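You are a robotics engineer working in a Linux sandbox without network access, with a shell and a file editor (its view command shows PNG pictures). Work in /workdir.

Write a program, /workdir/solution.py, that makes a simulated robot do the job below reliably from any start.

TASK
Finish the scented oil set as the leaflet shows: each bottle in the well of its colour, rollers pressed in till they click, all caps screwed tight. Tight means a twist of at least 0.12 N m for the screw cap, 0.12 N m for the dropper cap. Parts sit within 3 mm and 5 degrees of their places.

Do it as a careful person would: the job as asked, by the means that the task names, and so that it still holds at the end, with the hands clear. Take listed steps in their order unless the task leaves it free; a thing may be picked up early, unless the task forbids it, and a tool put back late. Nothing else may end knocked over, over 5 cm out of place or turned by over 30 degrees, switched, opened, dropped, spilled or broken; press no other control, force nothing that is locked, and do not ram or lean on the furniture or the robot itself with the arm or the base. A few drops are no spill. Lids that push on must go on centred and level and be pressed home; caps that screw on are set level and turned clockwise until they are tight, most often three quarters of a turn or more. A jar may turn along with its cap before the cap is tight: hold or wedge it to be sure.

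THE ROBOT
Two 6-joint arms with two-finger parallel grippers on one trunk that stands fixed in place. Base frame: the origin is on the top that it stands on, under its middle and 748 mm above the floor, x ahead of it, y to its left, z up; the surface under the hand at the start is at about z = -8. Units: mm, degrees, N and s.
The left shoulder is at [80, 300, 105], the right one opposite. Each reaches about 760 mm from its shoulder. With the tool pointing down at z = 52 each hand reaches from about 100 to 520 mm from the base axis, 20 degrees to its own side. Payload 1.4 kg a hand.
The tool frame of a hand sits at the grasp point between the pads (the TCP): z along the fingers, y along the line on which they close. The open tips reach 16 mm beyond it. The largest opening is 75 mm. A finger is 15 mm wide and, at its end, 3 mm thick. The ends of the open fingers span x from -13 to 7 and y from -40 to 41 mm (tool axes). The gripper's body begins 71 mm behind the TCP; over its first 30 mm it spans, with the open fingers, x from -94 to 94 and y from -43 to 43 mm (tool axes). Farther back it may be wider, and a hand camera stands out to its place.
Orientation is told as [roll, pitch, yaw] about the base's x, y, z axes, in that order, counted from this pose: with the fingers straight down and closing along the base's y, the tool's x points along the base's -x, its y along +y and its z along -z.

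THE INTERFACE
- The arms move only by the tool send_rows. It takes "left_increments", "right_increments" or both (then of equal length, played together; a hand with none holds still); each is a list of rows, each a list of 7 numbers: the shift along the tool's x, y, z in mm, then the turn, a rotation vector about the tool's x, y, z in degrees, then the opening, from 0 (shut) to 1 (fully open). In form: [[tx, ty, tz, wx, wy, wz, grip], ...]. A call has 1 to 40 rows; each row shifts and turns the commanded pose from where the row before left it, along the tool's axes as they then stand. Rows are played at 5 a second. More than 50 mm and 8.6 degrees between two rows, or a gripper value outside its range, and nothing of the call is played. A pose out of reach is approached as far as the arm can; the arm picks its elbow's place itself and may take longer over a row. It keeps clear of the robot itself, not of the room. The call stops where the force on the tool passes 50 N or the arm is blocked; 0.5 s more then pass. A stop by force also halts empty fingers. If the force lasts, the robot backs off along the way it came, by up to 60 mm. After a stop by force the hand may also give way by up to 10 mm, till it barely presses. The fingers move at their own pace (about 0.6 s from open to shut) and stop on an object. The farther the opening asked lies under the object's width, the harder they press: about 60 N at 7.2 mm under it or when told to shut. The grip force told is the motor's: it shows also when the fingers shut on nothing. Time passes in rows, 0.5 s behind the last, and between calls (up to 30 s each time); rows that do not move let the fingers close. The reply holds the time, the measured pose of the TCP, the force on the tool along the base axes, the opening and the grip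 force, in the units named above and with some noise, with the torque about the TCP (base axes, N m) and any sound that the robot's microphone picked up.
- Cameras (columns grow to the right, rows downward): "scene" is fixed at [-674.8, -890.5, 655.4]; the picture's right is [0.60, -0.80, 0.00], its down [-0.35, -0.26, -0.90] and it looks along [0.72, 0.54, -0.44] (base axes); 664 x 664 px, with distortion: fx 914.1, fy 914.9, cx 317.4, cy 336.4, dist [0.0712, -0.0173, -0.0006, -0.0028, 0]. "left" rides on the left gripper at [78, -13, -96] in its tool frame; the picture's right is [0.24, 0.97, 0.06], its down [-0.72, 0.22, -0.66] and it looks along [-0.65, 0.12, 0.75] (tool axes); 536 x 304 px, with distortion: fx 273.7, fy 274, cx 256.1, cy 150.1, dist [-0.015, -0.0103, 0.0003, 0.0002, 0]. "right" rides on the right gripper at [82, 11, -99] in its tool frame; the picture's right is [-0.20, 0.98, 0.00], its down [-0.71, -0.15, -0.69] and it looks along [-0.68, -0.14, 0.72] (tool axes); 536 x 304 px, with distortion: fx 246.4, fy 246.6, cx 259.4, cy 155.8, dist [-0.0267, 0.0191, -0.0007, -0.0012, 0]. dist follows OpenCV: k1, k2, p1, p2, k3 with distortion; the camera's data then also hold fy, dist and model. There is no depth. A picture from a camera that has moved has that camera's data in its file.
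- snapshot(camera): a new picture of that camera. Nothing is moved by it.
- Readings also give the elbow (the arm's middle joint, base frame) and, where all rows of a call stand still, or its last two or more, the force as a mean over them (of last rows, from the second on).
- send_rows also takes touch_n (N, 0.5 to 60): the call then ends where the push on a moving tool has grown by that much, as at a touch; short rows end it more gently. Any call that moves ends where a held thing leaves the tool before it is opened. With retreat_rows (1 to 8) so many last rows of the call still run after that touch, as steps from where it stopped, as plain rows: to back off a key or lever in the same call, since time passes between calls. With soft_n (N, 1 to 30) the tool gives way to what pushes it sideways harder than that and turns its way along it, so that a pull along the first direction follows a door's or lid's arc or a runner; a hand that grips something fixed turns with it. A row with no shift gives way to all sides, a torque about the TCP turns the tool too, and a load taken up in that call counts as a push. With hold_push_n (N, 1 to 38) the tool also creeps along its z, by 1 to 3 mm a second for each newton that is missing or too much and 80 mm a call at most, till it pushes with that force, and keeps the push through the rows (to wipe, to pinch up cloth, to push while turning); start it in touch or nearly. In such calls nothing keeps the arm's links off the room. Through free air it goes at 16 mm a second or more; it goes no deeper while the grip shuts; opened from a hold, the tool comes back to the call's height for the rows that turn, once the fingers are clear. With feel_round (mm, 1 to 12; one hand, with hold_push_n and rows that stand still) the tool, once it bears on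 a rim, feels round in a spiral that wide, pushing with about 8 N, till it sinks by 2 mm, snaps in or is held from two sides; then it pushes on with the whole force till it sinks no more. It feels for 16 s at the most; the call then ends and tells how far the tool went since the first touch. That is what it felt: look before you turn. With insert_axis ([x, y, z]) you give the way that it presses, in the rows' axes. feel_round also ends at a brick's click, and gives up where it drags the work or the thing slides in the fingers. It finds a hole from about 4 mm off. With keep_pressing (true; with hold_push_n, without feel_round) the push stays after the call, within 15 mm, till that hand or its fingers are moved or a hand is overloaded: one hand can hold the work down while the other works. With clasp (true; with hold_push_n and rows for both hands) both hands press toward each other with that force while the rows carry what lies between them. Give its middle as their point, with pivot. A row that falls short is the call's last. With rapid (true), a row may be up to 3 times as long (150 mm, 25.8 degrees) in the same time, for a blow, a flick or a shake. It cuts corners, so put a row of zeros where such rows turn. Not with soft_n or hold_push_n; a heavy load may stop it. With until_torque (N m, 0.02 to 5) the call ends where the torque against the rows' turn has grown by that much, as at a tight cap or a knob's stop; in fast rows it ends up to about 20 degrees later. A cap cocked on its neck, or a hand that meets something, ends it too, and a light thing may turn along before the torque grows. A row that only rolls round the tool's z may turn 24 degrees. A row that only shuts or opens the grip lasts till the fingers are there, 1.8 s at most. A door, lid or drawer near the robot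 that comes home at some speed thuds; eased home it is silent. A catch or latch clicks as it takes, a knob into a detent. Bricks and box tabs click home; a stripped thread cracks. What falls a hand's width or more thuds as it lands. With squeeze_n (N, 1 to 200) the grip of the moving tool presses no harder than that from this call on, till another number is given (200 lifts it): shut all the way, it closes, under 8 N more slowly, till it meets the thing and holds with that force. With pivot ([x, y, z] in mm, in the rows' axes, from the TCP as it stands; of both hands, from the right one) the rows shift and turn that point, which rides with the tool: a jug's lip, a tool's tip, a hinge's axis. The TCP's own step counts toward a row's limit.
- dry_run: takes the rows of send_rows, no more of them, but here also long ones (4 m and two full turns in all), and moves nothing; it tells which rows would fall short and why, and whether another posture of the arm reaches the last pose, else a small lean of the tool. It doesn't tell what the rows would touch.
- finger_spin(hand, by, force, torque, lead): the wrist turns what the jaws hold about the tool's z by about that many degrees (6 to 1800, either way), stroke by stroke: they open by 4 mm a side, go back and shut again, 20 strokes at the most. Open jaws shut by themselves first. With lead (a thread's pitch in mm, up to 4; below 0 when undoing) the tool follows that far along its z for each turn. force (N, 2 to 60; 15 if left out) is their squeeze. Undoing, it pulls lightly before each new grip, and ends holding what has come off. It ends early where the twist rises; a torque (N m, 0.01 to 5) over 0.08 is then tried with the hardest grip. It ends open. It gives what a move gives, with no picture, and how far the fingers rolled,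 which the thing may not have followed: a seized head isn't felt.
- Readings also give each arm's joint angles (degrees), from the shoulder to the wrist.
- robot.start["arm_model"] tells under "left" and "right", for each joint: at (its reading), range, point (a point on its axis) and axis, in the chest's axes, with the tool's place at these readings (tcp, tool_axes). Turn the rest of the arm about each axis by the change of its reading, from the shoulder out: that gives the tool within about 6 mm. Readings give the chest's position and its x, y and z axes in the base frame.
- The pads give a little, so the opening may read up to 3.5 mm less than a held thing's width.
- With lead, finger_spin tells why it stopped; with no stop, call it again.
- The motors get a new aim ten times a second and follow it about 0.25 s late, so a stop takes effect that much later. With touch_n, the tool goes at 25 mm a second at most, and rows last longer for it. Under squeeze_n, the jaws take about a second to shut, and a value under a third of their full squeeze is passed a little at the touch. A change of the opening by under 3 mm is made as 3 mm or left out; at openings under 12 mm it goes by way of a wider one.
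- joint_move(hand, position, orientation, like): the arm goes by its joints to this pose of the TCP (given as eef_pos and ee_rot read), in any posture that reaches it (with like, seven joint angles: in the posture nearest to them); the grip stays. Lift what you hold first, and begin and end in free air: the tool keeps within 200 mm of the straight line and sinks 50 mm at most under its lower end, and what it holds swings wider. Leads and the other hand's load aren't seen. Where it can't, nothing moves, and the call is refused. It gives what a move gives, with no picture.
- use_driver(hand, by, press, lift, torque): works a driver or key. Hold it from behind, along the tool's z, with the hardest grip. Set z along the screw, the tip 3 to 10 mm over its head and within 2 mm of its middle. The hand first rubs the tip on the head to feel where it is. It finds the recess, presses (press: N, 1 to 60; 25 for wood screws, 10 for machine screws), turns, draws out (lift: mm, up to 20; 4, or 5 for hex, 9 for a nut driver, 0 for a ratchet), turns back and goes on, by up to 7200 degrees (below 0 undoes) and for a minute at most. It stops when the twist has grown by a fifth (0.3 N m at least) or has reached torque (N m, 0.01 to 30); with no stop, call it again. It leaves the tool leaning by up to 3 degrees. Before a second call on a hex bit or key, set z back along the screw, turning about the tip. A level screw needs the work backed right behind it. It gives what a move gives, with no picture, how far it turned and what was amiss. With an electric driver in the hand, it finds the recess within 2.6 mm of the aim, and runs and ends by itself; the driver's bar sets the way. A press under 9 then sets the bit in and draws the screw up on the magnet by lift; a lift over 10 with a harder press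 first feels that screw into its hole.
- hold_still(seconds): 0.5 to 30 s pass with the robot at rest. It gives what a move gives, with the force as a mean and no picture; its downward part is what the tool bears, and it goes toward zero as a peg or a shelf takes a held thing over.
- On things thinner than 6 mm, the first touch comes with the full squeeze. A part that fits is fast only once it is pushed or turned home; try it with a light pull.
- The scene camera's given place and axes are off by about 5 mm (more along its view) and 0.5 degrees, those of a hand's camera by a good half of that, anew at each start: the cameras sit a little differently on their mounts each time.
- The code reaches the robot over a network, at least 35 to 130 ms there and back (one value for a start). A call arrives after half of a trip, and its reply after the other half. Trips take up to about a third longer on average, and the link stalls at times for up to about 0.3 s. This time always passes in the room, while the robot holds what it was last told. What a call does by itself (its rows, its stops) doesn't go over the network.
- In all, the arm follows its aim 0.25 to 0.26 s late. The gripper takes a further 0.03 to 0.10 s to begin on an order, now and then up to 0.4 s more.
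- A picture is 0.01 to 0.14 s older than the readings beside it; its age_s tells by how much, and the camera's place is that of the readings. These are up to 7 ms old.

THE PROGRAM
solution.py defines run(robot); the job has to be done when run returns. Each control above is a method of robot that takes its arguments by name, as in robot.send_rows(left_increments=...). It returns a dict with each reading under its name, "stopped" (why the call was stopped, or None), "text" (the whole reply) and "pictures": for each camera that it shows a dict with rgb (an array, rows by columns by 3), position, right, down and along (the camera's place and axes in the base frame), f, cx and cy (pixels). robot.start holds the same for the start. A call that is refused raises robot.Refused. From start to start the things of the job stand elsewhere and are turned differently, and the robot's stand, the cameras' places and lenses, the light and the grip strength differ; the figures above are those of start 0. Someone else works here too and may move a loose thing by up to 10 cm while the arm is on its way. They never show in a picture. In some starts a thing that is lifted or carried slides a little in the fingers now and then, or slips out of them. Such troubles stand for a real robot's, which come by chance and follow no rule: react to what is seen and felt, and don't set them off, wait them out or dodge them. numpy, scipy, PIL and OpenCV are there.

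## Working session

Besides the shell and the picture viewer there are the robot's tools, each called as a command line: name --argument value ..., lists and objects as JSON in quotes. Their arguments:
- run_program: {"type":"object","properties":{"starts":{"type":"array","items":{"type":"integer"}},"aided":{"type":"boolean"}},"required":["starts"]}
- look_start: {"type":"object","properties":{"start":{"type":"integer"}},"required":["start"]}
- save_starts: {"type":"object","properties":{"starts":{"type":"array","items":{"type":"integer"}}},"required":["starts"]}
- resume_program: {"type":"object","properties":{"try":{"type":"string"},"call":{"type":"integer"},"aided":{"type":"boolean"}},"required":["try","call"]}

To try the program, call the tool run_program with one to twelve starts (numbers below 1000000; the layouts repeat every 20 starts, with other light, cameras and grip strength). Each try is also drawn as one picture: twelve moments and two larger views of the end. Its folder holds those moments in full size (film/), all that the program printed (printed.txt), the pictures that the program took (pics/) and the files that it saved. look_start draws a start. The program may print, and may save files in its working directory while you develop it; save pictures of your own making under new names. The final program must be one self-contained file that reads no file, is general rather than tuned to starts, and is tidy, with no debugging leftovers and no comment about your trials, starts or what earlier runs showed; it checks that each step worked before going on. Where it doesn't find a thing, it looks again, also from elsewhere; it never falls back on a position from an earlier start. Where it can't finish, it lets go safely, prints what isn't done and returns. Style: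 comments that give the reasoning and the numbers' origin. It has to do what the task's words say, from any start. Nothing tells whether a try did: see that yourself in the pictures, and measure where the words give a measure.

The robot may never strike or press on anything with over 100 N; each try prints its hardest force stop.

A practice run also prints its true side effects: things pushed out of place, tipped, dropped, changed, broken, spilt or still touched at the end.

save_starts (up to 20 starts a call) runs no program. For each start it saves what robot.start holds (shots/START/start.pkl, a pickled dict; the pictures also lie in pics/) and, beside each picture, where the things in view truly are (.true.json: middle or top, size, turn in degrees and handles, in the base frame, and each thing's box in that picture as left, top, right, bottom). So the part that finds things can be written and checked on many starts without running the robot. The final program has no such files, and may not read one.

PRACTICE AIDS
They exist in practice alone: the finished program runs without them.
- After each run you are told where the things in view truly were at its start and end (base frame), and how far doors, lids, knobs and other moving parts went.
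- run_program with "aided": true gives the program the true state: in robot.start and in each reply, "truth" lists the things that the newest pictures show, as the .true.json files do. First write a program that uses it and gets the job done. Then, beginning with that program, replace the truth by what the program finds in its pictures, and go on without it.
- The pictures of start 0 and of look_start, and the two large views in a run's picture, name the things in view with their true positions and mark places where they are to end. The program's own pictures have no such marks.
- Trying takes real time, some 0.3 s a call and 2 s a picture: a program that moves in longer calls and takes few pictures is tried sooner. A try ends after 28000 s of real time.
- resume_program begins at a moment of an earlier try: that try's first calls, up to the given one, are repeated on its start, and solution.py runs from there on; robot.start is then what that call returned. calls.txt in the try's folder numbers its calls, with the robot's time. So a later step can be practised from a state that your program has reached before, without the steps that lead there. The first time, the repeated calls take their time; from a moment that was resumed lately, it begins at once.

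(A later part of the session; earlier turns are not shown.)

```bash
cd /workdir; cat src/a_head.py src/b_arm.py src/c_shapes.py
```

```text
"""Finish the scented oil set: bottles into their wells, rollers in, caps and dropper on."""
import collections
import contextlib
import functools
import itertools

import cv2
import numpy as np
from scipy import ndimage
from scipy.sparse.csgraph import dijkstra
from scipy.spatial import ConvexHull, KDTree
from scipy.spatial.transform import Rotation

# ----------------------------------------------------------------------------------------
# Geometry. Units are mm, degrees and N. Poses are 4 x 4 matrices, single or stacked.
# ----------------------------------------------------------------------------------------
X, Y, Z = np.eye(3)
RAD = np.pi / 180
inv = np.linalg.inv


def norm(v):
    return np.sqrt(np.einsum("...i,...i", v, v))


def unit(v):
    return v / np.maximum(norm(v), 1e-9)[..., None]


def shift(x=0.0, y=0.0, z=0.0):
    step = np.stack(np.broadcast_arrays(x, y, z), -1)
    pose = np.tile(np.eye(4), step.shape[:-1] + (1, 1))
    pose[..., :3, 3] = step
    return pose


def turn(axis, angle):
    """A turn about the axis "x", "y" or "z"."""
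    i, j = {"x": (1, 2), "y": (2, 0), "z": (0, 1)}[axis]
    angle = np.asarray(angle, float) * RAD
    pose = np.tile(np.eye(4), angle.shape + (1, 1))
    pose[..., i, i] = pose[..., j, j] = np.cos(angle)
    pose[..., j, i] = np.sin(angle)
    pose[..., i, j] = -np.sin(angle)
    return pose


def nudge(six):
    """The pose given by a shift and a rotation vector."""
    six = np.asarray(six, float)
    pose = shift(six[..., 0], six[..., 1], six[..., 2])
    pose[..., :3, :3] = Rotation.from_rotvec(six[..., 3:] * RAD).as_matrix()
    return pose


def as_six(pose):
    rotation = Rotation.from_matrix(pose[..., :3, :3]).as_rotvec() / RAD
    return np.concatenate([pose[..., :3, 3], rotation], -1)


def apply(pose, points):
    """One point (3) or many (n x 3), carried by each of the poses."""
    points = np.asarray(points, float)
    if points.ndim == 1:
        return pose[..., :3, :3] @ points + pose[..., :3, 3]
    return points @ np.swapaxes(pose[..., :3, :3], -1, -2) + pose[..., None, :3, 3]


def heading(v):
    return np.arctan2(v[..., 1], v[..., 0]) / RAD


def angle_between(a, b):
    return np.arccos(np.clip(np.sum(unit(a) * unit(b), -1), -1, 1)) / RAD


def grid(*axes):
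    """All combinations of the axes' values, as one flat array for each axis."""
    return [a.ravel() for a in np.meshgrid(*axes, indexing="ij")]


class Setback(Exception):
    """A step didn't work out. It can be tried again after a new look."""


# ----------------------------------------------------------------------------------------
# The arms. Link lengths are those of robot.start["arm_model"]; both arms are described
# with the right arm's signs for the six joints that move.
# ----------------------------------------------------------------------------------------
SIDE = {"left": 1, "right": -1}
OTHER = {"left": "right", "right": "left"}
UPPER_ARM, FOREARM, WRIST_DROP, WRIST_TO_TCP = 264.0, (245.0, 60.0), 74.0, (-44.0, 0.0, -166.3)
JOINT_LOW = np.array([-148, -60, 20, -88, 8, -118.0])  # less the folded and stretched ends
JOINT_HIGH = np.array([148, 118, 165, 88, 172, 118.0])
DOWN = turn("y", 180)  # the tool's axes at roll = pitch = yaw = 0
STIFFNESS = np.array([80, 80, 80, 10, 10, 10]) * RAD  # N m a degree, measured by pressing
FRICTION = np.array([0.28, 0.55, 0.5, 0.42, 0.38, 0.42])  # degrees that a joint trails its aim


def shoulder(hand):
    return np.array([60.0, 300.0 * SIDE[hand], 105.0])


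def links(hand, q):
    """The frames of turret, upper arm, forearm, wrist, hand and tool."""
    q = np.moveaxis(np.asarray(q, float), -1, 0)
    steps = [shift(*shoulder(hand)) @ turn("z", q[0]),
             shift(20) @ turn("y", q[1]),
             shift(z=UPPER_ARM) @ turn("y", q[2] - 90),
             shift(FOREARM[0], 0, FOREARM[1]) @ turn("y", q[3] - 90),
             shift(z=-WRIST_DROP) @ turn("x", 90 - q[4]),
             turn("z", -q[5]) @ shift(*WRIST_TO_TCP) @ DOWN]
    return list(itertools.accumulate(steps, np.matmul))


def joints_for(hand, tool):
    """The joint angles that give a tool pose, elbow up; NaN where it is too far."""
    axes = tool[..., :3, :3] @ DOWN[:3, :3]
    wrist = tool[..., :3, 3] - axes @ WRIST_TO_TCP - shoulder(hand)
    swing = heading(wrist)
    axes = turn("z", -swing)[..., :3, :3] @ axes
    pitch = np.arctan2(axes[..., 0, 2], axes[..., 2, 2])
    lean = np.arcsin(np.clip(axes[..., 1, 2], -1, 1))
    roll = np.arctan2(-axes[..., 1, 0], axes[..., 1, 1])
    out = norm(wrist[..., :2]) - 20 + WRIST_DROP * np.sin(pitch)
    up = wrist[..., 2] + WRIST_DROP * np.cos(pitch)
    forearm = np.hypot(*FOREARM)
    cosine = (out ** 2 + up ** 2 - UPPER_ARM ** 2 - forearm ** 2) / (2 * UPPER_ARM * forearm)
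    bend = np.arccos(np.where(np.abs(cosine) < 1, cosine, np.nan))
    lift = np.arctan2(out, up) - np.arctan2(forearm * np.sin(bend), UPPER_ARM + forearm * cosine)
    elbow = bend + np.arctan2(FOREARM[1], FOREARM[0])
    angles = [swing * RAD, lift, elbow, pitch - lift - elbow + np.pi, lean + np.pi / 2, roll]
    return np.stack(angles, -1) / RAD


def joint_room(q):
    """Degrees left to the nearest joint limit."""
    return np.nan_to_num(np.minimum(q - JOINT_LOW, JOINT_HIGH - q).min(-1), nan=-99.0)


def joint_axes(frames):
    """A point on each joint's axis, and the axis."""
    along = (Z, Y, Y, Y, -X, Z)
    axes = np.stack([f[..., :3, :3] @ a for f, a in zip(frames, along)], -2)
    return np.stack([f[..., :3, 3] for f in frames[:5] + frames[4:5]], -2), axes


def levers(hand, q, point):
    """How a point on the tool moves, in mm for each radian of each joint (6 x 3)."""
    frames = links(hand, q)
    origins, axes = joint_axes(frames)
    return np.cross(axes, apply(frames[-1], point) - origins)


def weight_torques(hand, q):
    """Roughly what the arm's weight puts on each joint, in N m. Only the pattern counts:
    how far a joint yields to it is estimated from the pictures."""
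    frames = links(hand, q)
    origins, axes = joint_axes(frames)
    torques = np.zeros(np.shape(q))
    masses = [(1.47, (0, 0, 132)), (0.98, (122, 0, 54)), (0.47, (55, 0, -60)),
              (0.4, (0, 0, -37)), (0.7, (-44, 0, -86))]
    for link, (kg, centre) in enumerate(masses, 1):
        arm = (apply(frames[link], centre)[..., None, :] - origins) / 1000
        torques[..., :link + 1] += np.sum(axes * np.cross(arm, -9.81 * kg * Z), -1)[..., :link + 1]
    return torques


def read_tool(reply, hand):
    tool = shift(*reply[f"{hand}_eef_pos"])
    tool[:3, :3] = Rotation.from_euler("xyz", reply[f"{hand}_ee_rot"], degrees=True).as_matrix()
    return tool @ DOWN


Posture = collections.namedtuple("Posture", "q way width")


class Arm:
    """Drives one arm by its joint angles, as the motors read them.

    Each joint sticks until its aim is some tenths of a degree away, which makes several
    millimetres at the fingers. So the aim is kept ahead of each joint, in the direction
    in which that joint is to go, by a lead that is learnt from the readings.
    """

    def __init__(self, robot, hand, listener):
        self.robot, self.hand, self.listener = robot, hand, listener
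        self.take_reading(robot.start)
        self.aim = self.q.copy()
        self.opening = self.width
        self.way = np.zeros(6)  # +1 or -1: how each joint moved last
        self.droop = np.zeros(6)  # the lead that a load needs, besides friction
        self.sounds = []
        self.report()

    def report(self):
        self.listener(self.hand, Posture(self.q, self.way, self.width))

    def take_reading(self, reply):
        self.reply = reply
        self.q = joints_for(self.hand, read_tool(reply, self.hand))
        self.width = reply[f"{self.hand}_grip_width"]
        self.squeeze = reply[f"{self.hand}_grasp_force"]
        self.force = np.array(reply[f"{self.hand}_force"])
        self.moment = np.array(reply[f"{self.hand}_moment"])

    def note(self, reply):
        before = self.q
        self.take_reading(reply)
        self.way = np.where(np.abs(self.q - before) > 0.12, np.sign(self.q - before), self.way)
        self.report()
        self.sounds += [line for line in reply["text"].splitlines() if "sound" in line]

    def jump(self, q):
        """Set the aim outright. Rows only add to it, so this is how it becomes known."""
        tool = links(self.hand, q)[-1] @ DOWN
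        angles = Rotation.from_matrix(tool[:3, :3]).as_euler("xyz", degrees=True)
        self.note(self.robot.joint_move(
            hand=self.hand, position=tool[:3, 3].tolist(), orientation=angles.tolist(),
            like=self.reply[f"{self.hand}_joint angles"]))
        self.aim = np.array(q, float)

    def send(self, aims, **options):
        """Play aims for the joints as rows, cut up to stay under 50 mm and 8.6 degrees."""
        path = [self.aim]
        for aim in np.clip(aims, JOINT_LOW - [0, 20, 4, 0, 4, 0], JOINT_HIGH):
            begin = path[-1]
            tools = links(self.hand, np.linspace(begin, aim, 9))[-1]
            steps = as_six(inv(tools[:-1]) @ tools[1:])
            count = int(8 * max(norm(steps[:, :3]).max() / 42, norm(steps[:, 3:]).max() / 7.8)) + 1
            path += list(np.linspace(begin, aim, count + 1)[1:])
        tools = links(self.hand, np.array(path))[-1]
        rows = [[*step, min(self.opening / 75, 1.0)]
                for step in as_six(inv(tools[:-1]) @ tools[1:]).tolist()]
        for first in range(0, len(rows), 40):
            chunk = rows[first:first + 40]
            self.note(self.robot.send_rows(**{f"{self.hand}_increments": chunk}, **options))
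            self.aim = path[first + len(chunk)]
            if self.reply["stopped"]:
                reason = self.reply["stopped"]
                self.aim = self.q.copy()
                raise Setback(f"the {self.hand} arm was stopped: {reason}")

    def follow(self, path, push=0.0, learn=False, **options):
        """Go through a list of joint angles. The aim of a joint that is to stay goes to the
        middle of its dead band. `push` is a further lead, to press on something."""
        start, last, way, aims = self.q, self.q, np.zeros(6), []
        for q in path:
            going = np.abs(q - last) > 0.015
            way = np.where(going, np.sign(q - last), way)
            last = np.where(going, q, last)
            aims.append(q + self.droop + way * FRICTION + push)
        self.send(aims, **options)
        if learn:
            short = np.clip(path[-1] - self.q, -0.5, 0.5)
            stuck = (way != 0) & ((self.q - start) * way < 0.04)
            self.droop = np.clip(self.droop + 0.35 * short + 0.07 * way * stuck, -1.2, 1.2)

    def grip(self, opening, **options):
        self.opening = float(opening)
        self.send([self.aim], **options)


# ----------------------------------------------------------------------------------------
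# Shapes, measured in close pictures. The set comes in sizes some percent apart, all parts
# alike: these are the dimensions at scale 1, and the scale is estimated at each start.
# ----------------------------------------------------------------------------------------
class Solid:
    """A convex body, given by its corners."""

    def __init__(self, corners):
        self.corners = np.asarray(corners, float)
        self.planes = np.unique(ConvexHull(self.corners).equations.round(5), axis=0)
        self.centre = (self.corners.min(0) + self.corners.max(0)) / 2
        self.radius = norm(self.corners - self.centre).max()

    def gap(self, points):
        """Distance from the body; it errs on the short side near edges."""
        return (points @ self.planes[:, :3].T + self.planes[:, 3]).max(-1)

    def hides(self, eye, points, margin):
        """Whether the body, grown by the margin, lies between the eye and each point."""
        height = points @ self.planes[:, :3].T + self.planes[:, 3] - margin
        climb = (eye - points) @ self.planes[:, :3].T + 1e-9
        crossing = -height / climb
        enters = np.where(climb < 0, crossing, 0).max(-1)
        leaves = np.where(climb > 0, crossing, 1).min(-1)
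        return enters < leaves


def box(xs, ys, zs):
    return Solid(list(itertools.product(xs, ys, zs)))


def circle(radius, z, count=16, x=0.0, y=0.0):
    a = np.linspace(0, 2 * np.pi, count + 1)
    return np.stack([x + radius * np.cos(a), y + radius * np.sin(a), np.full_like(a, z)], 1)


def rectangle(half_x, half_y, z, x=0.0, y=0.0):
    signs = np.array([[1, 1, 0], [-1, 1, 0], [-1, -1, 0], [1, -1, 0], [1, 1, 0]])
    return signs * [half_x, half_y, 0] + [x, y, z]


def turned(*profile):
    """A round body from (radius, z) pairs."""
    return Solid(np.vstack([circle(radius, z) for radius, z in profile]))


class Shape:
    """What a thing fills (solids) and how it looks (edges, and spots of known colour)."""

    def __init__(self, *solids, step=1.5):
        self.solids, self.step = list(solids), step
        self.creases = np.zeros((0, 6))  # point and direction
        self.flanks = np.zeros((0, 4))  # radius, z and their slopes along a round body
        self.spots = {}

    def line(self, corners):
        corners = np.asarray(corners, float)
        for a, b in zip(corners, corners[1:]):
            self.creases = np.vstack([self.creases, self.samples(a, b)])

    def rim(self, radius, z, x=0.0, y=0.0):
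        points = circle(radius, z, int(6.28 * radius / self.step) + 4, x, y)[1:]
        along = np.cross(Z, points - [x, y, z]) / radius
        self.creases = np.vstack([self.creases, np.hstack([points, along])])

    def lathe(self, *profile):
        self.solids.append(turned(*profile))
        for a, b in zip(np.array(profile, float), np.array(profile[1:], float)):
            self.flanks = np.vstack([self.flanks, self.samples(a, b)])

    def samples(self, a, b):
        count = int(norm(b - a) / self.step + 0.777)
        share = (np.arange(count)[:, None] + 0.5) / max(count, 1)
        return np.hstack([a + share * (b - a), np.tile(unit(b - a), (count, 1))])

    def edges(self, eye):
        """Points and directions of the creases and of the outline as seen from the eye (or
        from each of several), and which of them exist."""
        radius, z, widening, rise = np.tile(self.flanks, (2, 1)).T
        eye = eye[..., None, :]
        cosine = (radius + (eye[..., 2] - z) * widening / rise) / (norm(eye[..., :2]) + 1e-6)
        around = np.arccos(np.clip(cosine, -1, 1)) * np.repeat([1, -1], len(self.flanks))
        c, s = np.cos(heading(eye) * RAD + around), np.sin(heading(eye) * RAD + around)
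        outline = np.broadcast_arrays(radius * c, radius * s, z, widening * c, widening * s, rise)
        creases = np.broadcast_to(self.creases, eye.shape[:-2] + self.creases.shape)
        return (np.concatenate([creases, np.stack(outline, -1)], -2),
                np.concatenate([np.ones(creases.shape[:-1], bool), np.abs(cosine) < 0.95], -1))

    def hides(self, eye, points, margin):
        return np.any([solid.hides(eye, points, margin) for solid in self.solids], 0)

    def bounds(self):
        return Solid(np.vstack([solid.corners for solid in self.solids]))


D = dict(floor=6, wz=0, lz=0.72, rh=25.53, rx=36.52, ry=124.86, wx=8.59, wp=60, ws=12.58, wb=16.64, lx=-23.35, lhx=9.01, lhy=25.01,
         hx=18.23, hy0=92, hy1=-55.09, hy2=-94.65, hh=15.71, ht=57.74, ho=70, hp=47.97, hr=4.89, hto=-74.8, htr=3.76, htx=17.84,
         b_half=12, b_sh=54.75, b_nz=57.86, b_top=68, b_lh=10.57, b_l0=8.03, b_l1=51.56,
         m_half=16, m_sh=58.44, m_nz=61.85, m_top=72, m_lh=14.85, m_l0=11.63, m_l1=55.51, nr=6.76, bore=4.9, nrim=6.63, bev=0.53,
         p_r=4.23, p_l=7.98, h_r=7.19, h_l=8.94, ball=5.03, balltop=12.93, c_r=11.12, c_l=30, c_in=9.3,
         d_r=12.08, d_l=17.22, d_in=9, d_top=45, d_b=6.95, d_n=5.11, d_tip=-50.4, d_pr=2.73,
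         fx=5.85, fz=15.7, fx0=-3.9, ft0=2.7, ft1=7.62, fz1=-11.99, ft2=22.28, fsx=-54.43, fsy=2.24, fy0=-0.44)
COLOURS = ("lavender", "rose", "mint", "marigold")


def rack_shape(D):
    wells = [(k * D["wp"], half) for k, half in zip((1.5, 0.5, -0.5, -1.5), (D["ws"],) * 3 + (D["wb"],))]
    across, height = (-D["rx"], D["rx"]), (0, D["rh"])
    shape = Shape(box(across, (-D["ry"], D["ry"]), (0, D["floor"])), step=5)
    shape.solids += [box((-13, 13), (-150, 150), (0, 3)), box((-6, 6), (-145, 145), (0, 6))]  # brackets, screws
    ends = [D["ry"], *(y + side * half for y, half in wells for side in (1, -1)), -D["ry"]]
    shape.solids += [box(across, ys, height) for ys in zip(ends[::2], ends[1::2])]
    outline = rectangle(D["rx"], D["ry"], D["rh"])
    shape.line(outline)
    for corner in outline[:4]:
        shape.line([corner, corner * [1, 1, 0]])
    for y, half in wells:
        shape.solids += [box((side * D["rx"], D["wx"] + side * half), (y - 30, y + 30), height) for side in (1, -1)]
        shape.line(rectangle(half, half, D["rh"] + D["wz"], D["wx"], y))
        shape.line(rectangle(D["lhx"], D["lhy"], D["rh"] + D["lz"], D["lx"], y))
    return shape


def holder_shape(D):
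    shape = Shape(box((-D["hx"], D["hx"]), (D["hy2"], D["hy0"]), (0, D["hh"])),
                  box((-D["htx"], D["htx"]), (D["hy2"], D["hy1"]), (0, D["ht"])), step=4)
    for x in (-1, 1):
        shape.line([(x * D["hx"], D["hy0"], 0), (x * D["hx"], D["hy0"], D["hh"]), (x * D["hx"], D["hy1"], D["hh"])])
        shape.line([(x * D["htx"], D["hy1"], D["hh"]), (x * D["htx"], D["hy1"], D["ht"]),
                    (x * D["htx"], D["hy2"], D["ht"]), (x * D["htx"], D["hy2"], 0)])
    for x, y, z in ((D["hx"], D["hy0"], D["hh"]), (D["htx"], D["hy1"], D["ht"]), (D["htx"], D["hy2"], D["ht"])):
        shape.line([(-x, y, z), (x, y, z)])
    for k in range(3):
        shape.rim(D["hr"], D["hh"], y=D["ho"] - k * D["hp"])
    shape.rim(D["htr"], D["ht"], y=D["hto"])
    shape.spots["warm"] = np.stack(grid([-11, 11], np.arange(-50, 90, 12), [D["hh"]]), 1)
    return shape


def bottle_shape(D, colour):
    k = "m_" if colour == "marigold" else "b_"
    half, shoulders, neck, top, label, low, high = (D[k + n] for n in ("half", "sh", "nz", "top", "lh", "l0", "l1"))
    shape = Shape(Solid(np.vstack([rectangle(half, half, 0), rectangle(half, half, shoulders),
                                   circle(D["nr"], neck)])), step=2.5)
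    shape.lathe((D["nr"], neck), (D["nr"], top))
    shape.rim(D["nrim"], top)
    corner = half - D["bev"]
    faces = turn("z", [0, 90, 180, 270])
    for face in faces:
        shape.line(apply(face, [(corner, corner, 3), (corner, corner, shoulders), (corner, -corner, shoulders)]))
        shape.line(apply(face, [(half, label, low), (half, label, high), (half, -label, high),
                                (half, -label, low), (half, label, low)]))
    shape.spots[colour] = apply(faces, np.stack(grid([half], [2.5 - label, label - 2.5], [16, 28, 34, 39]), 1)).reshape(-1, 3)
    shape.spots["dark"] = np.vstack([circle(half - 2.5, neck - 1, 8), circle(D["nr"], top - 4, 8)])
    return shape


def roller_shape(D):
    shape = Shape(step=1.2)
    shape.lathe((D["p_r"], -D["p_l"]), (D["p_r"], 0))
    shape.lathe((D["h_r"], 0), (D["h_r"], D["h_l"]))
    shape.lathe(*[(D["ball"] * np.cos(a), D["balltop"] - D["ball"] * (1 - np.sin(a))) for a in (0.3, 0.6, 0.9, 1.2, 1.5)])
    for radius, z in ((D["p_r"] - 0.3, -D["p_l"]), (D["h_r"], 0), (D["h_r"] - 0.2, D["h_l"])):
        shape.rim(radius, z)
    shape.spots["white"] = np.vstack([circle(D["h_r"], 2.5, 10), circle(D["h_r"], 6.5, 10), circle(D["p_r"], -5, 10)])
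    return shape


def cap_shape(D):
    shape = Shape()
    shape.lathe((D["c_r"], 0), (D["c_r"], D["c_l"]))
    for radius, z in ((D["c_r"], 0), (D["c_in"], 0), (D["c_r"] - 0.3, D["c_l"])):
        shape.rim(radius, z)
    shape.spots["warm"] = np.vstack([circle(D["c_r"], z, 10) for z in (4, 15, 26)] + [circle(5, D["c_l"], 8)])
    shape.spots["dark"] = circle(4, 0, 8)
    return shape


def dropper_shape(D):
    shape = Shape(step=2)
    shape.lathe((D["d_r"], 0), (D["d_r"], D["d_l"]))
    shape.lathe((D["d_n"], D["d_l"]), *[(D["d_b"] * np.cos(a), D["d_top"] - D["d_b"] * (1 - np.sin(a))) for a in (0, 0.5, 1, 1.5)])
    shape.lathe((1.5, D["d_tip"]), (D["d_pr"], D["d_tip"] + 9), (D["d_pr"], 0))
    for radius, z in ((D["d_r"], 0), (D["d_r"] - 0.3, D["d_l"])):
        shape.rim(radius, z)
    shape.spots["black"] = np.vstack([circle(D["d_r"], z, 10) for z in (4, 15)] + [circle(D["d_b"], z, 8) for z in (30, 38)])
    return shape


def finger_shape(D, side):
    """A finger in the tool's axes, with its pad at y = 0."""
    mirror = [1, side, 1]
    back = np.array([(D["fx"], D["ft0"], D["fz"]), (D["fx"], D["ft1"], D["fz1"]), (D["fx"], D["ft2"], -47)])
    slope = np.array([(D["fx0"], D["fy0"], D["fz"]), (D["fsx"], D["fsy"], -38)])
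    knee = slope[0] + (slope[1] - slope[0]) * (D["fz"] - D["fz1"]) / (D["fz"] + 38)
    waist = [back[1], (D["fx"], 0, D["fz1"]), knee, knee + [0, 4, 0]]
    tip = [back[0], (D["fx"], D["fy0"], D["fz"]), slope[0], (D["fx0"], D["ft0"], D["fz"])]
    root = [back[2], (D["fx"], 2, -47), (-52, 2, -47), (-52, 21, -47), slope[1]]
    shape = Shape(Solid(np.array(tip + waist) * mirror), Solid(np.array(waist + root) * mirror),
                  box((-92, D["fx"]), (2 * side, 22 * side), (-62, -46)), step=1.5)
    shape.line(back * mirror)
    shape.line(slope * mirror)
    shape.step = 0.7
    shape.line(np.array([tip[0], tip[3], tip[2]]) * mirror)
    return shape


def all_shapes(D):
    return {"rack": rack_shape(D), "holder": holder_shape(D), "roller": roller_shape(D),
            "cap": cap_shape(D), "dropper": dropper_shape(D),
            "finger+": finger_shape(D, 1), "finger-": finger_shape(D, -1),
            "palm": Shape(box((-92, 16), (-66, 66), (-84, -58)), box((-76, -12), (-32, 32), (-200, -84))),
            **{colour: bottle_shape(D, colour) for colour in COLOURS}}


SHAPES = all_shapes(D)
MIDDLE = {"rack": 0, "holder": 0, "roller": 4.5, "cap": 15, "dropper": 10, **dict.fromkeys(COLOURS, 30)}
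ROBOT_BASE = [(Shape(turned((56, 0), (56, 60)), turned((42, 60), (42, 90)), Solid(np.vstack([rectangle(24, 22, 90), rectangle(24, 22, 600, -220)]))), np.eye(4))]
ROBOT_BASE += [(Shape(box((-44, 44), (-114, 114), (0, 15)), box((-37, 45), (-42, 42), (20, 110))),
                shift(*shoulder(hand)[:2])) for hand in SIDE]
```

```bash
cd /workdir; cat src/d_world.py
```

```text
# ----------------------------------------------------------------------------------------
# Pictures, and the estimate of where everything is.
# ----------------------------------------------------------------------------------------
# Colours: hue with its leeway in degrees, then saturation and brightness (the table's is 1),
# each as the value that doesn't fit at all and the value that fits fully.
TINTS = {"dark": (0, 180, (-1, 0), (0.65, 0.42)), "black": (0, 180, (0.5, 0.3), (0.6, 0.45)),
         "white": (0, 180, (0.28, 0.16), (0.45, 0.65)), "warm": (35, 28, (0.2, 0.35), (0.2, 0.35)),
         "lavender": (268, 17, (0.12, 0.27), (0.25, 0.4)), "rose": (335, 17, (0.12, 0.27), (0.25, 0.4)),
         "mint": (138, 30, (0.12, 0.27), (0.25, 0.4)), "marigold": (30, 17, (0.12, 0.27), (0.25, 0.4))}


def ramp(value, zero, one):
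    return np.clip((value - zero) / (one - zero), 0, 1)


def pixels_at(image, uv):
    flat = uv.reshape(-1, uv.shape[-2], 2).astype(np.float32)
    found = cv2.remap(image, flat, None, cv2.INTER_LINEAR, borderMode=cv2.BORDER_REPLICATE)
    return found.reshape(uv.shape[:-1] + image.shape[2:])


def kept_awhile(method):
    """A property that is stored for the last few pictures only, as it takes megabytes."""
    return property(functools.lru_cache(2)(method))


class View:
    """One picture of a hand camera, with the readings of both arms at that moment."""

    def __init__(self, hand, picture, postures):
        self.hand, self.postures, self.rgb = hand, postures, picture["rgb"]
        self.focal = np.array([picture["f"], picture.get("fy", picture["f"])])
        self.centre = np.array([picture["cx"], picture["cy"]])
        self.distortion = picture.get("dist", np.zeros(5))
        self.size = np.array(self.rgb.shape[1::-1])
        self.pose = None  # the camera's place, set by World
        self.hands = []  # the grippers as they stood, for what they hide

    @kept_awhile
    def image(self):
        """Colours as shares of the table's, which takes out the light and the camera's cast.
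        The table is the brighter part of what is smooth and nearly grey."""
        image = cv2.GaussianBlur(self.rgb.astype(np.float32), (0, 0), 0.7)
        small = image[::4, ::4].reshape(-1, 3)
        small = small[small.min(1) > 0.55 * small.max(1)]
        level = small.mean(1)
        return image / np.median(small[level >= 0.7 * np.percentile(level, 90)], 0)

    @kept_awhile
    def slopes(self):
        return [cv2.Sobel(self.image, -1, *order, scale=1 / 8) for order in ((1, 0), (0, 1))]

    @property
    def busy(self):
        return cv2.magnitude(*(cv2.cvtColor(slope, cv2.COLOR_RGB2GRAY) for slope in self.slopes))

    def edge_maps(self):
        """For eight directions across an edge, how much each pixel looks like one (0 to 255)."""
        maps = []
        for angle in np.arange(8) * np.pi / 8:
            strength = edge_strength(*self.slopes, np.cos(angle), np.sin(angle))
            crest = strength / (cv2.dilate(strength, np.ones((3, 3))) + 1e-6)
            maps.append(255 * crest ** 2 * strength ** 2 / (strength ** 2 + 0.025 ** 2))
        return np.array(maps, np.uint8)

    def tints(self):
        return cv2.cvtColor(cv2.convertScaleAbs(self.image, alpha=160), cv2.COLOR_RGB2HSV_FULL)

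    def colour(self, name):
        """How well each pixel fits a colour (0 to 255)."""
        hue, leeway, saturation, brightness = TINTS[name]
        levels = np.arange(256)
        fits = np.dstack([ramp(np.abs((levels * 360 / 256 - hue + 180) % 360 - 180), leeway + 15, leeway),
                          ramp(levels / 255, *saturation), 255 * ramp(levels / 160, *brightness)])
        return functools.reduce(np.multiply, cv2.split(cv2.LUT(self.tints, fits.astype(np.float32))))

    def project(self, points):
        """Pixel places of points, and whether they are inside the picture."""
        local = apply(inv(self.pose), points)
        x, y = np.moveaxis(local[..., :2] / np.maximum(local[..., 2:], 1), -1, 0)
        k1, k2, p1, p2, k3 = self.distortion
        r2 = np.minimum(x * x + y * y, 3)  # the lens model folds back outside the picture
        bulge = 1 + r2 * (k1 + r2 * (k2 + r2 * k3))
        uv = np.stack([x * bulge + 2 * p1 * x * y + p2 * (r2 + 2 * x * x),
                       y * bulge + 2 * p2 * x * y + p1 * (r2 + 2 * y * y)], -1)
        uv = uv * self.focal + self.centre
        return uv, (local[..., 2] > 20) & (r2 < 3) & np.all((uv > 3) & (uv < self.size - 4), -1)

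    def rays(self, uv):
        """Unit vectors from the camera through pixel places."""
        flat = cv2.undistortPoints(((uv - self.centre) / self.focal)[:, None], np.eye(3), np.array(self.distortion))
        return unit(np.insert(flat[:, 0], 2, 1, axis=1)) @ self.pose[:3, :3].T

    def across(self, points, directions):
        """Pixel places of edge points, and unit vectors across the edges."""
        uv = self.project(points)[0]
        along = unit(self.project(points + 0.1 * directions)[0] - uv)
        return uv, along[:, ::-1] * [1, -1]

    def find_edges(self, uv, across, reach):
        """How far across from each place the picture has an edge, and how clear it is."""
        steps = np.arange(-reach - 0.5, reach + 0.6, 0.5)
        places = uv[:, None] + steps[:, None] * across[:, None]
        strength = edge_strength(*(pixels_at(s, places) for s in self.slopes),
                                 across[:, 0, None, None], across[:, 1, None, None])
        before, here, after = strength[:, :-2], strength[:, 1:-1], strength[:, 2:]
        crest = (here > before) & (here >= after)
        best = (crest * np.sqrt(here) * np.exp(-(steps[1:-1] / reach) ** 2)).argmax(1)
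        before, here, after, crest = (a[np.arange(len(uv)), best] for a in (before, here, after, crest))
        fine = 0.25 * (after - before) / np.maximum(2 * here - before - after, 1e-6)
        return steps[best + 1] + crest * fine, crest * ramp(here, 0.012, 0.04)


def edge_strength(slope_x, slope_y, cos, sin):
    """The change of colour across a direction, less that along it."""
    cos, sin = np.float32(cos), np.float32(sin)
    across, along = slope_x * cos + slope_y * sin, slope_y * cos - slope_x * sin
    return np.sqrt(np.maximum((across * across - 2 * along * along) @ np.ones(3, np.float32), 0))


class Thing:
    """Something on the table or, with a carrier, in that hand. Its pose is the anchor,
    nudged by six numbers of the estimate."""

    def __init__(self, kind, slot):
        self.kind, self.slot, self.shape = kind, slot, SHAPES[kind]
        self.anchor = self.carrier = None


# What lies between the motors' readings and the truth: (usual value, spread) of each term.
ARM_ERRORS = {
    "base": ([0, 0, 1, 0, -1.2, 0], [4, 4, 6, 0.3, 0.5, 0.3]),  # against the table's top, z = 0
    "zero": (0, [1, 0.6, 0.6, 2.5, 2, 2.5]),  # of each joint, degrees
    "gain": (0, 0.0015),
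    "sag": ([0, 0.06, 0.045, 0.41, 0.82, 0.82], [0, 0.03, 0.03, 0.15, 0.25, 0]),  # degrees a N m
    "play": ([0.14, 0.03, 0.02, 0.03, 0.03, 0.05], 0.025),  # a link trails its motor
    "mount": (0, [2.3, 2.3, 4, 0.25, 0.25, 0.2]),  # of the camera
    "slack": (0, [0.06, 0.05, 0.05, 0.06, 0.06, 0.08]),  # the rest, new with each posture
}


class World:
    """A Kalman filter over the arms' errors, the set's scale and the poses of all things.

    The hands are some degrees off their readings, and the parts need a fraction of a
    millimetre. So every picture is fitted with the edges of the known shapes, which
    corrects the arm and the things together.
    """

    def __init__(self, start):
        self.x, self.cov = np.zeros(0), np.zeros((0, 0))
        self.scale_slot = self.reserve([1.0], [0.05])
        self.slots = {hand: {name: self.reserve(np.zeros(6) + usual, np.zeros(6) + spread)
                             for name, (usual, spread) in ARM_ERRORS.items()} for hand in SIDE}
        self.usual, self.first_doubt = self.x.copy(), np.diag(self.cov).copy()
        self.mounts, self.postures, self.things = {}, {}, []
        self.fixtures = list(ROBOT_BASE)  # what is only in the way: shapes and their poses
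        for hand in SIDE:
            picture = start["pictures"][hand]
            camera = shift(*picture["position"])
            axes = np.stack([picture[name] for name in ("right", "down", "along")], 1)
            camera[:3, :3] = Rotation.from_matrix(axes).as_matrix()
            self.mounts[hand] = inv(read_tool(start, hand)) @ camera

    def reserve(self, values, spreads):
        slot = np.arange(len(values)) + len(self.x)
        self.x = np.append(self.x, values)
        self.cov = np.pad(self.cov, (0, len(values)))
        self.cov[slot, slot] = np.square(spreads)
        return slot

    @property
    def scale(self):
        return self.x[self.scale_slot[0]]

    def add(self, kind):
        self.things.append(Thing(kind, self.reserve(np.zeros(6), np.zeros(6))))
        return self.things[-1]

    def put(self, thing, pose, spread, carrier=None):
        """Start afresh on a thing. Pose and spread are in the table's or the carrier's axes."""
        thing.anchor, thing.carrier = pose, carrier
        self.x[thing.slot] = self.cov[thing.slot] = self.cov[:, thing.slot] = 0
        root = np.kron(np.eye(2), pose[:3, :3].T) * spread
        self.cov[np.ix_(thing.slot, thing.slot)] = root @ root.T

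    @contextlib.contextmanager
    def reconsidering(self):
        """To go over the same pictures again, now from close to the answer: the estimate is
        doubted as at first, and at the end its head start is taken out of the result."""
        count = len(self.usual)
        head_start = (self.x[:count] - self.usual) / (self.first_doubt + 1e-12)
        self.cov[:count] = self.cov[:, :count] = 0
        self.cov[:count, :count] = np.diag(self.first_doubt)
        yield
        self.x -= self.cov[:, :count] @ head_start

    def known(self):
        return [thing for thing in self.things if thing.anchor is not None]

    def set_posture(self, hand, posture):
        """Take an arm's new readings. The farther it went, the less of its slack is known."""
        old, self.postures[hand] = self.postures.get(hand, posture), posture
        slot = self.slots[hand]["slack"]
        kept = np.exp(-np.abs(posture.q - old.q).max() / 15) * np.where(posture.way == old.way, 1, 0.8)
        self.x[slot] *= kept
        self.cov[slot] *= kept[:, None]
        self.cov[:, slot] *= kept
        self.cov[slot, slot] += (1 - kept ** 2) * np.square(ARM_ERRORS["slack"][1])

    def joint_errors(self, hand, q, way, x):
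        term = {name: x[..., slot] for name, slot in self.slots[hand].items()}
        return (term["zero"] + term["slack"] + term["gain"] * (q - [0, 10, 90, 60, 90, 0])
                + term["sag"] * weight_torques(hand, q) - term["play"] * way)

    def base(self, hand, x):
        foot = shift(*shoulder(hand)[:2])
        return foot @ nudge(x[..., self.slots[hand]["base"]]) @ inv(foot)

    def frames(self, hand, q=None, x=None):
        """Where the links truly are, at these readings or at the present ones."""
        x, posture = self.x if x is None else x, self.postures[hand]
        q, base = posture.q if q is None else q, self.base(hand, x)
        return [base @ frame for frame in links(hand, q + self.joint_errors(hand, q, posture.way, x))]

    def tool(self, hand, x=None):
        return self.frames(hand, x=x)[-1]

    def joints(self, hand, tool):
        """The readings at which the tool is truly at this pose."""
        true = joints_for(hand, inv(self.base(hand, self.x)) @ tool)
        q = true - self.x[self.slots[hand]["zero"]]
        return true - self.joint_errors(hand, q, self.postures[hand].way, self.x)

    def mount(self, hand, x=None):
        return self.mounts[hand] @ nudge((self.x if x is None else x)[..., self.slots[hand]["mount"]])

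    def camera(self, hand, x=None):
        return self.tool(hand, x=x) @ self.mount(hand, x)

    def own_pose(self, thing, x=None):
        return thing.anchor @ nudge((self.x if x is None else x)[..., thing.slot])

    def pose(self, thing, x=None):
        pose = self.own_pose(thing, x)
        return self.tool(thing.carrier, x=x) @ pose if thing.carrier else pose

    def sized(self, pose, x=None):
        """A pose that also brings a shape to the set's scale."""
        scale = (self.x if x is None else x)[..., self.scale_slot, None]
        return pose * (scale * [1, 1, 1, 0] + [0, 0, 0, 1])

    def gripper(self, hand, x=None):
        """Shapes and poses of two fingers and the rest of the gripper."""
        tool, half = self.tool(hand, x=x), self.postures[hand].width / 2
        return [(SHAPES["finger+"], tool @ shift(y=half)), (SHAPES["finger-"], tool @ shift(y=-half)),
                (SHAPES["palm"], tool)]

    def bodies(self, without=()):
        return self.fixtures + [(thing.shape, self.sized(self.pose(thing)))
                            for thing in self.known() if thing not in without]

    def enter(self, view):
        """Go to the moment of a picture."""
        for hand, posture in view.postures.items():
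            self.set_posture(hand, posture)
        view.pose = self.camera(view.hand)
        view.hands = self.gripper("left") + self.gripper("right")

    def doubt(self, view, thing):
        """By how many millimetres a thing may be off where the camera expects it."""
        spread = np.sqrt(np.abs(np.diag(self.cov))) + 1e-9
        trials = self.x + np.vstack([0 * spread, np.diag(spread)])
        places = (inv(self.camera(view.hand, trials)) @ self.pose(thing, trials))[:, :3, 3]
        slopes = (places[1:] - places[0]) / spread[:, None]
        return np.sqrt(np.trace(slopes.T @ self.cov @ slopes))

    def fit(self, view, found, reaches=(3, 3, 2, 1.5)):
        """Correct the estimate by the edges of things. `found` gives for each thing the pose at
        which a search saw it, or None. Returns the share of each one's edges that fit."""
        targets = [(thing.shape, lambda x, thing=thing: self.sized(self.pose(thing, x), x),
                    self.bodies([thing]) + view.hands, pose) for thing, pose in found.items()]
        return self.fit_shapes(view, targets, reaches)

    def fit_fingers(self, view):
        """The fingers show how the camera sits on the hand."""
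        self.enter(view)
        parts, view.hands, targets = self.gripper(view.hand), [], []
        for k in (0, 1):
            (shape, pose), others = parts[k], [parts[1 - k], parts[2]]
            found = match([view], shape, pose[None], others, 12, 0.5, view.pose[:3, :2].T)
            targets.append((shape, lambda x, k=k: self.gripper(view.hand, x)[k][1], others, found.pose))
        return self.fit_shapes(view, targets, (4, 4, 3, 2, 1.5))

    def fit_shapes(self, view, targets, reaches):
        prior, count = self.x.copy(), len(self.x)
        step = 1e-3 * np.sqrt(np.abs(np.diag(self.cov))) + 1e-9
        trials = prior + np.vstack([np.zeros(count), np.diag(step)])
        to_camera = inv(self.camera(view.hand, trials))
        changes = [to_camera @ place(trials) for _, place, _, _ in targets]
        changes = [(c[1:, :3] - c[0, :3]).reshape(count, 12) / step[:, None] for c in changes]
        for round_, reach in enumerate(reaches):
            normal, pull, shares = np.zeros((count, count)), np.zeros(count), []
            for (shape, place, others, found_at), change in zip(targets, changes):
                slopes, offsets, clear = self.edge_rows(view, shape, place(self.x), others, change,
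                                                        reach, None if round_ else found_at)
                shares.append(np.mean(np.sqrt(clear) * (np.abs(offsets) < 1)) if len(clear) > 8 else np.nan)
                if found_at is None or round_:
                    clear = clear / (1 + (offsets / (0.4 * reach)) ** 2) ** 2
                # Neighbouring edge points share their errors: all of a thing's count as 25 at most.
                weights = clear / 0.4 ** 2 * min(0.5, 25 / (clear.sum() + 1e-6))
                normal += slopes.T @ (weights[:, None] * slopes)
                pull += slopes.T @ (weights * offsets)
            cov = np.linalg.solve(np.eye(count) + self.cov @ normal, self.cov)
            pull += normal @ (self.x - prior)
            self.x = prior + cov @ pull
            view.pose = self.camera(view.hand)
        self.cov = (cov + cov.T) / 2
        self.surprise = (self.x - prior) @ (pull - normal @ (self.x - prior))
        self.enter(view)
        return shares

    def edge_rows(self, view, shape, pose, others, change, reach, found_at):
        """For a shape's visible edge points: how each would move with the estimate, and how
        far off the picture shows it."""
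        edges, shown = visible_edges(view, shape, pose, others)
        own = edges[shown, :3]
        if len(own) < 4:
            return np.zeros((0, len(self.x))), np.zeros(0), np.zeros(0)
        uv, across = view.across(apply(pose, own), edges[shown, 3:] @ pose[:3, :3].T)
        if found_at is None:
            offsets, clear = view.find_edges(uv, across, reach)
        else:
            offsets = np.sum(across * (view.project(apply(found_at, own))[0] - uv), 1)
            clear = np.ones(len(uv))
        local = apply(inv(view.pose) @ pose, own)
        sideways = across * view.focal / local[:, 2:]
        moves = np.hstack([sideways, -np.sum(sideways * local[:, :2], 1)[:, None] / local[:, 2:]])
        lever = np.hstack([own, np.ones((len(own), 1))])
        self.last = (shown, moves, uv, across)  # DEV
        return (moves[:, :, None] * lever[:, None]).reshape(-1, 12) @ change.T, offsets, clear


def hidden(view, points, bodies, margin=1.5):
    """Whether any of the bodies lies between the camera and each point."""
    eye, covered = view.pose[:3, 3], np.zeros(len(points), bool)
    rays = unit(points - eye)
    for shape, pose in bodies:
        centre = apply(pose, shape.bounds.centre) - eye
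        passes = centre @ centre - np.maximum(rays @ centre, 0) ** 2
        near = ~covered & (passes < (1.15 * shape.bounds.radius + margin) ** 2)
        if near.any():
            back = inv(pose)
            covered[near] = shape.hides(apply(back, eye), apply(back, points[near]), margin)
    return covered


def in_sight(view, shape, pose, own, others, wanted=True):
    """Which of a shape's own points the picture shows, at one pose or at each of several."""
    eye, points = apply(inv(pose), view.pose[:3, 3]), apply(pose, own)
    shown = wanted & view.project(points)[1]
    if shown.any():
        shown &= ~shape.hides(eye[..., None, :], own, -0.55)
        shown[shown] = ~hidden(view, points[shown], others)
    return shown


def visible_edges(view, shape, pose, others, every=1):
    eye = apply(inv(pose), view.pose[:3, 3])
    edges, exists = shape.edges(eye)
    edges, exists = edges[..., ::every, :], exists[..., ::every]
    broadside = np.abs(np.sum(unit(edges[..., :3] - eye[..., None, :]) * edges[..., 3:], -1)) < 0.95
    return edges, in_sight(view, shape, pose, edges[..., :3], others, exists & broadside)


Match = collections.namedtuple("Match", "score pose edges colour count")


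def match(views, shape, poses, others, reach, step, axes=(X, Y), every=1):
    """Try each pose, shifted along two axes, against the edges and colours of the pictures."""
    steps = step * np.arange(-round(reach / step), round(reach / step) + 1)
    shifts = np.stack(grid(steps, steps)).astype(np.float32)
    names = ["edges", *shape.spots]
    sums = {name: np.zeros((len(poses), shifts.shape[1])) for name in names}
    counts = {name: np.zeros((len(poses), 1)) for name in names}
    for view, name in itertools.product(views, names):
        if name == "edges":
            edges, shown = visible_edges(view, shape, poses, others + view.hands, every)
            points = apply(poses, edges[..., :3])[shown]
            directions = (edges[..., 3:] @ np.swapaxes(poses[:, :3, :3], 1, 2))[shown]
            uv, across = view.across(points, directions)
            maps, layer = view.edge_maps, np.round(heading(across) / 22.5).astype(int) % 8
        else:
            shown = in_sight(view, shape, poses, shape.spots[name], others + view.hands)
            points = apply(poses, shape.spots[name])[shown]
            uv = view.project(points)[0]
            maps, layer = view.colour(name), np.zeros(len(uv), int)
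        moves = np.stack([view.project(points + axis)[0] - uv for axis in axes], -1)
        u, v = (np.clip(moves[:, k].astype(np.float32) @ shifts + (uv[:, k, None] + 0.5).astype(np.float32),
                        0, view.size[k] - 1).astype(np.int32) for k in (0, 1))
        values = maps.ravel()[(layer[:, None] * view.size[1] + v) * view.size[0] + u]
        owner = np.arange(len(poses))[:, None] == np.nonzero(shown)[0]
        sums[name] += owner.astype(np.float32) @ values / 255
        counts[name] += shown.sum(1, keepdims=True)
    edges = sums["edges"] / (counts["edges"] + 8)  # a few points can fit by chance
    colour = np.ones_like(edges)
    for name in shape.spots:
        colour *= (sums[name] + 2.4) / (counts[name] + 3)  # what is unseen counts as 0.8
    score = edges * np.sqrt(colour)
    best = np.unravel_index(score.argmax(), score.shape)
    pose = shift(*(shifts[:, best[1]] @ np.array(axes))) @ poses[best[0]]
    return Match(score[best], pose, edges[best], colour[best], counts["edges"][best[0], 0])
```

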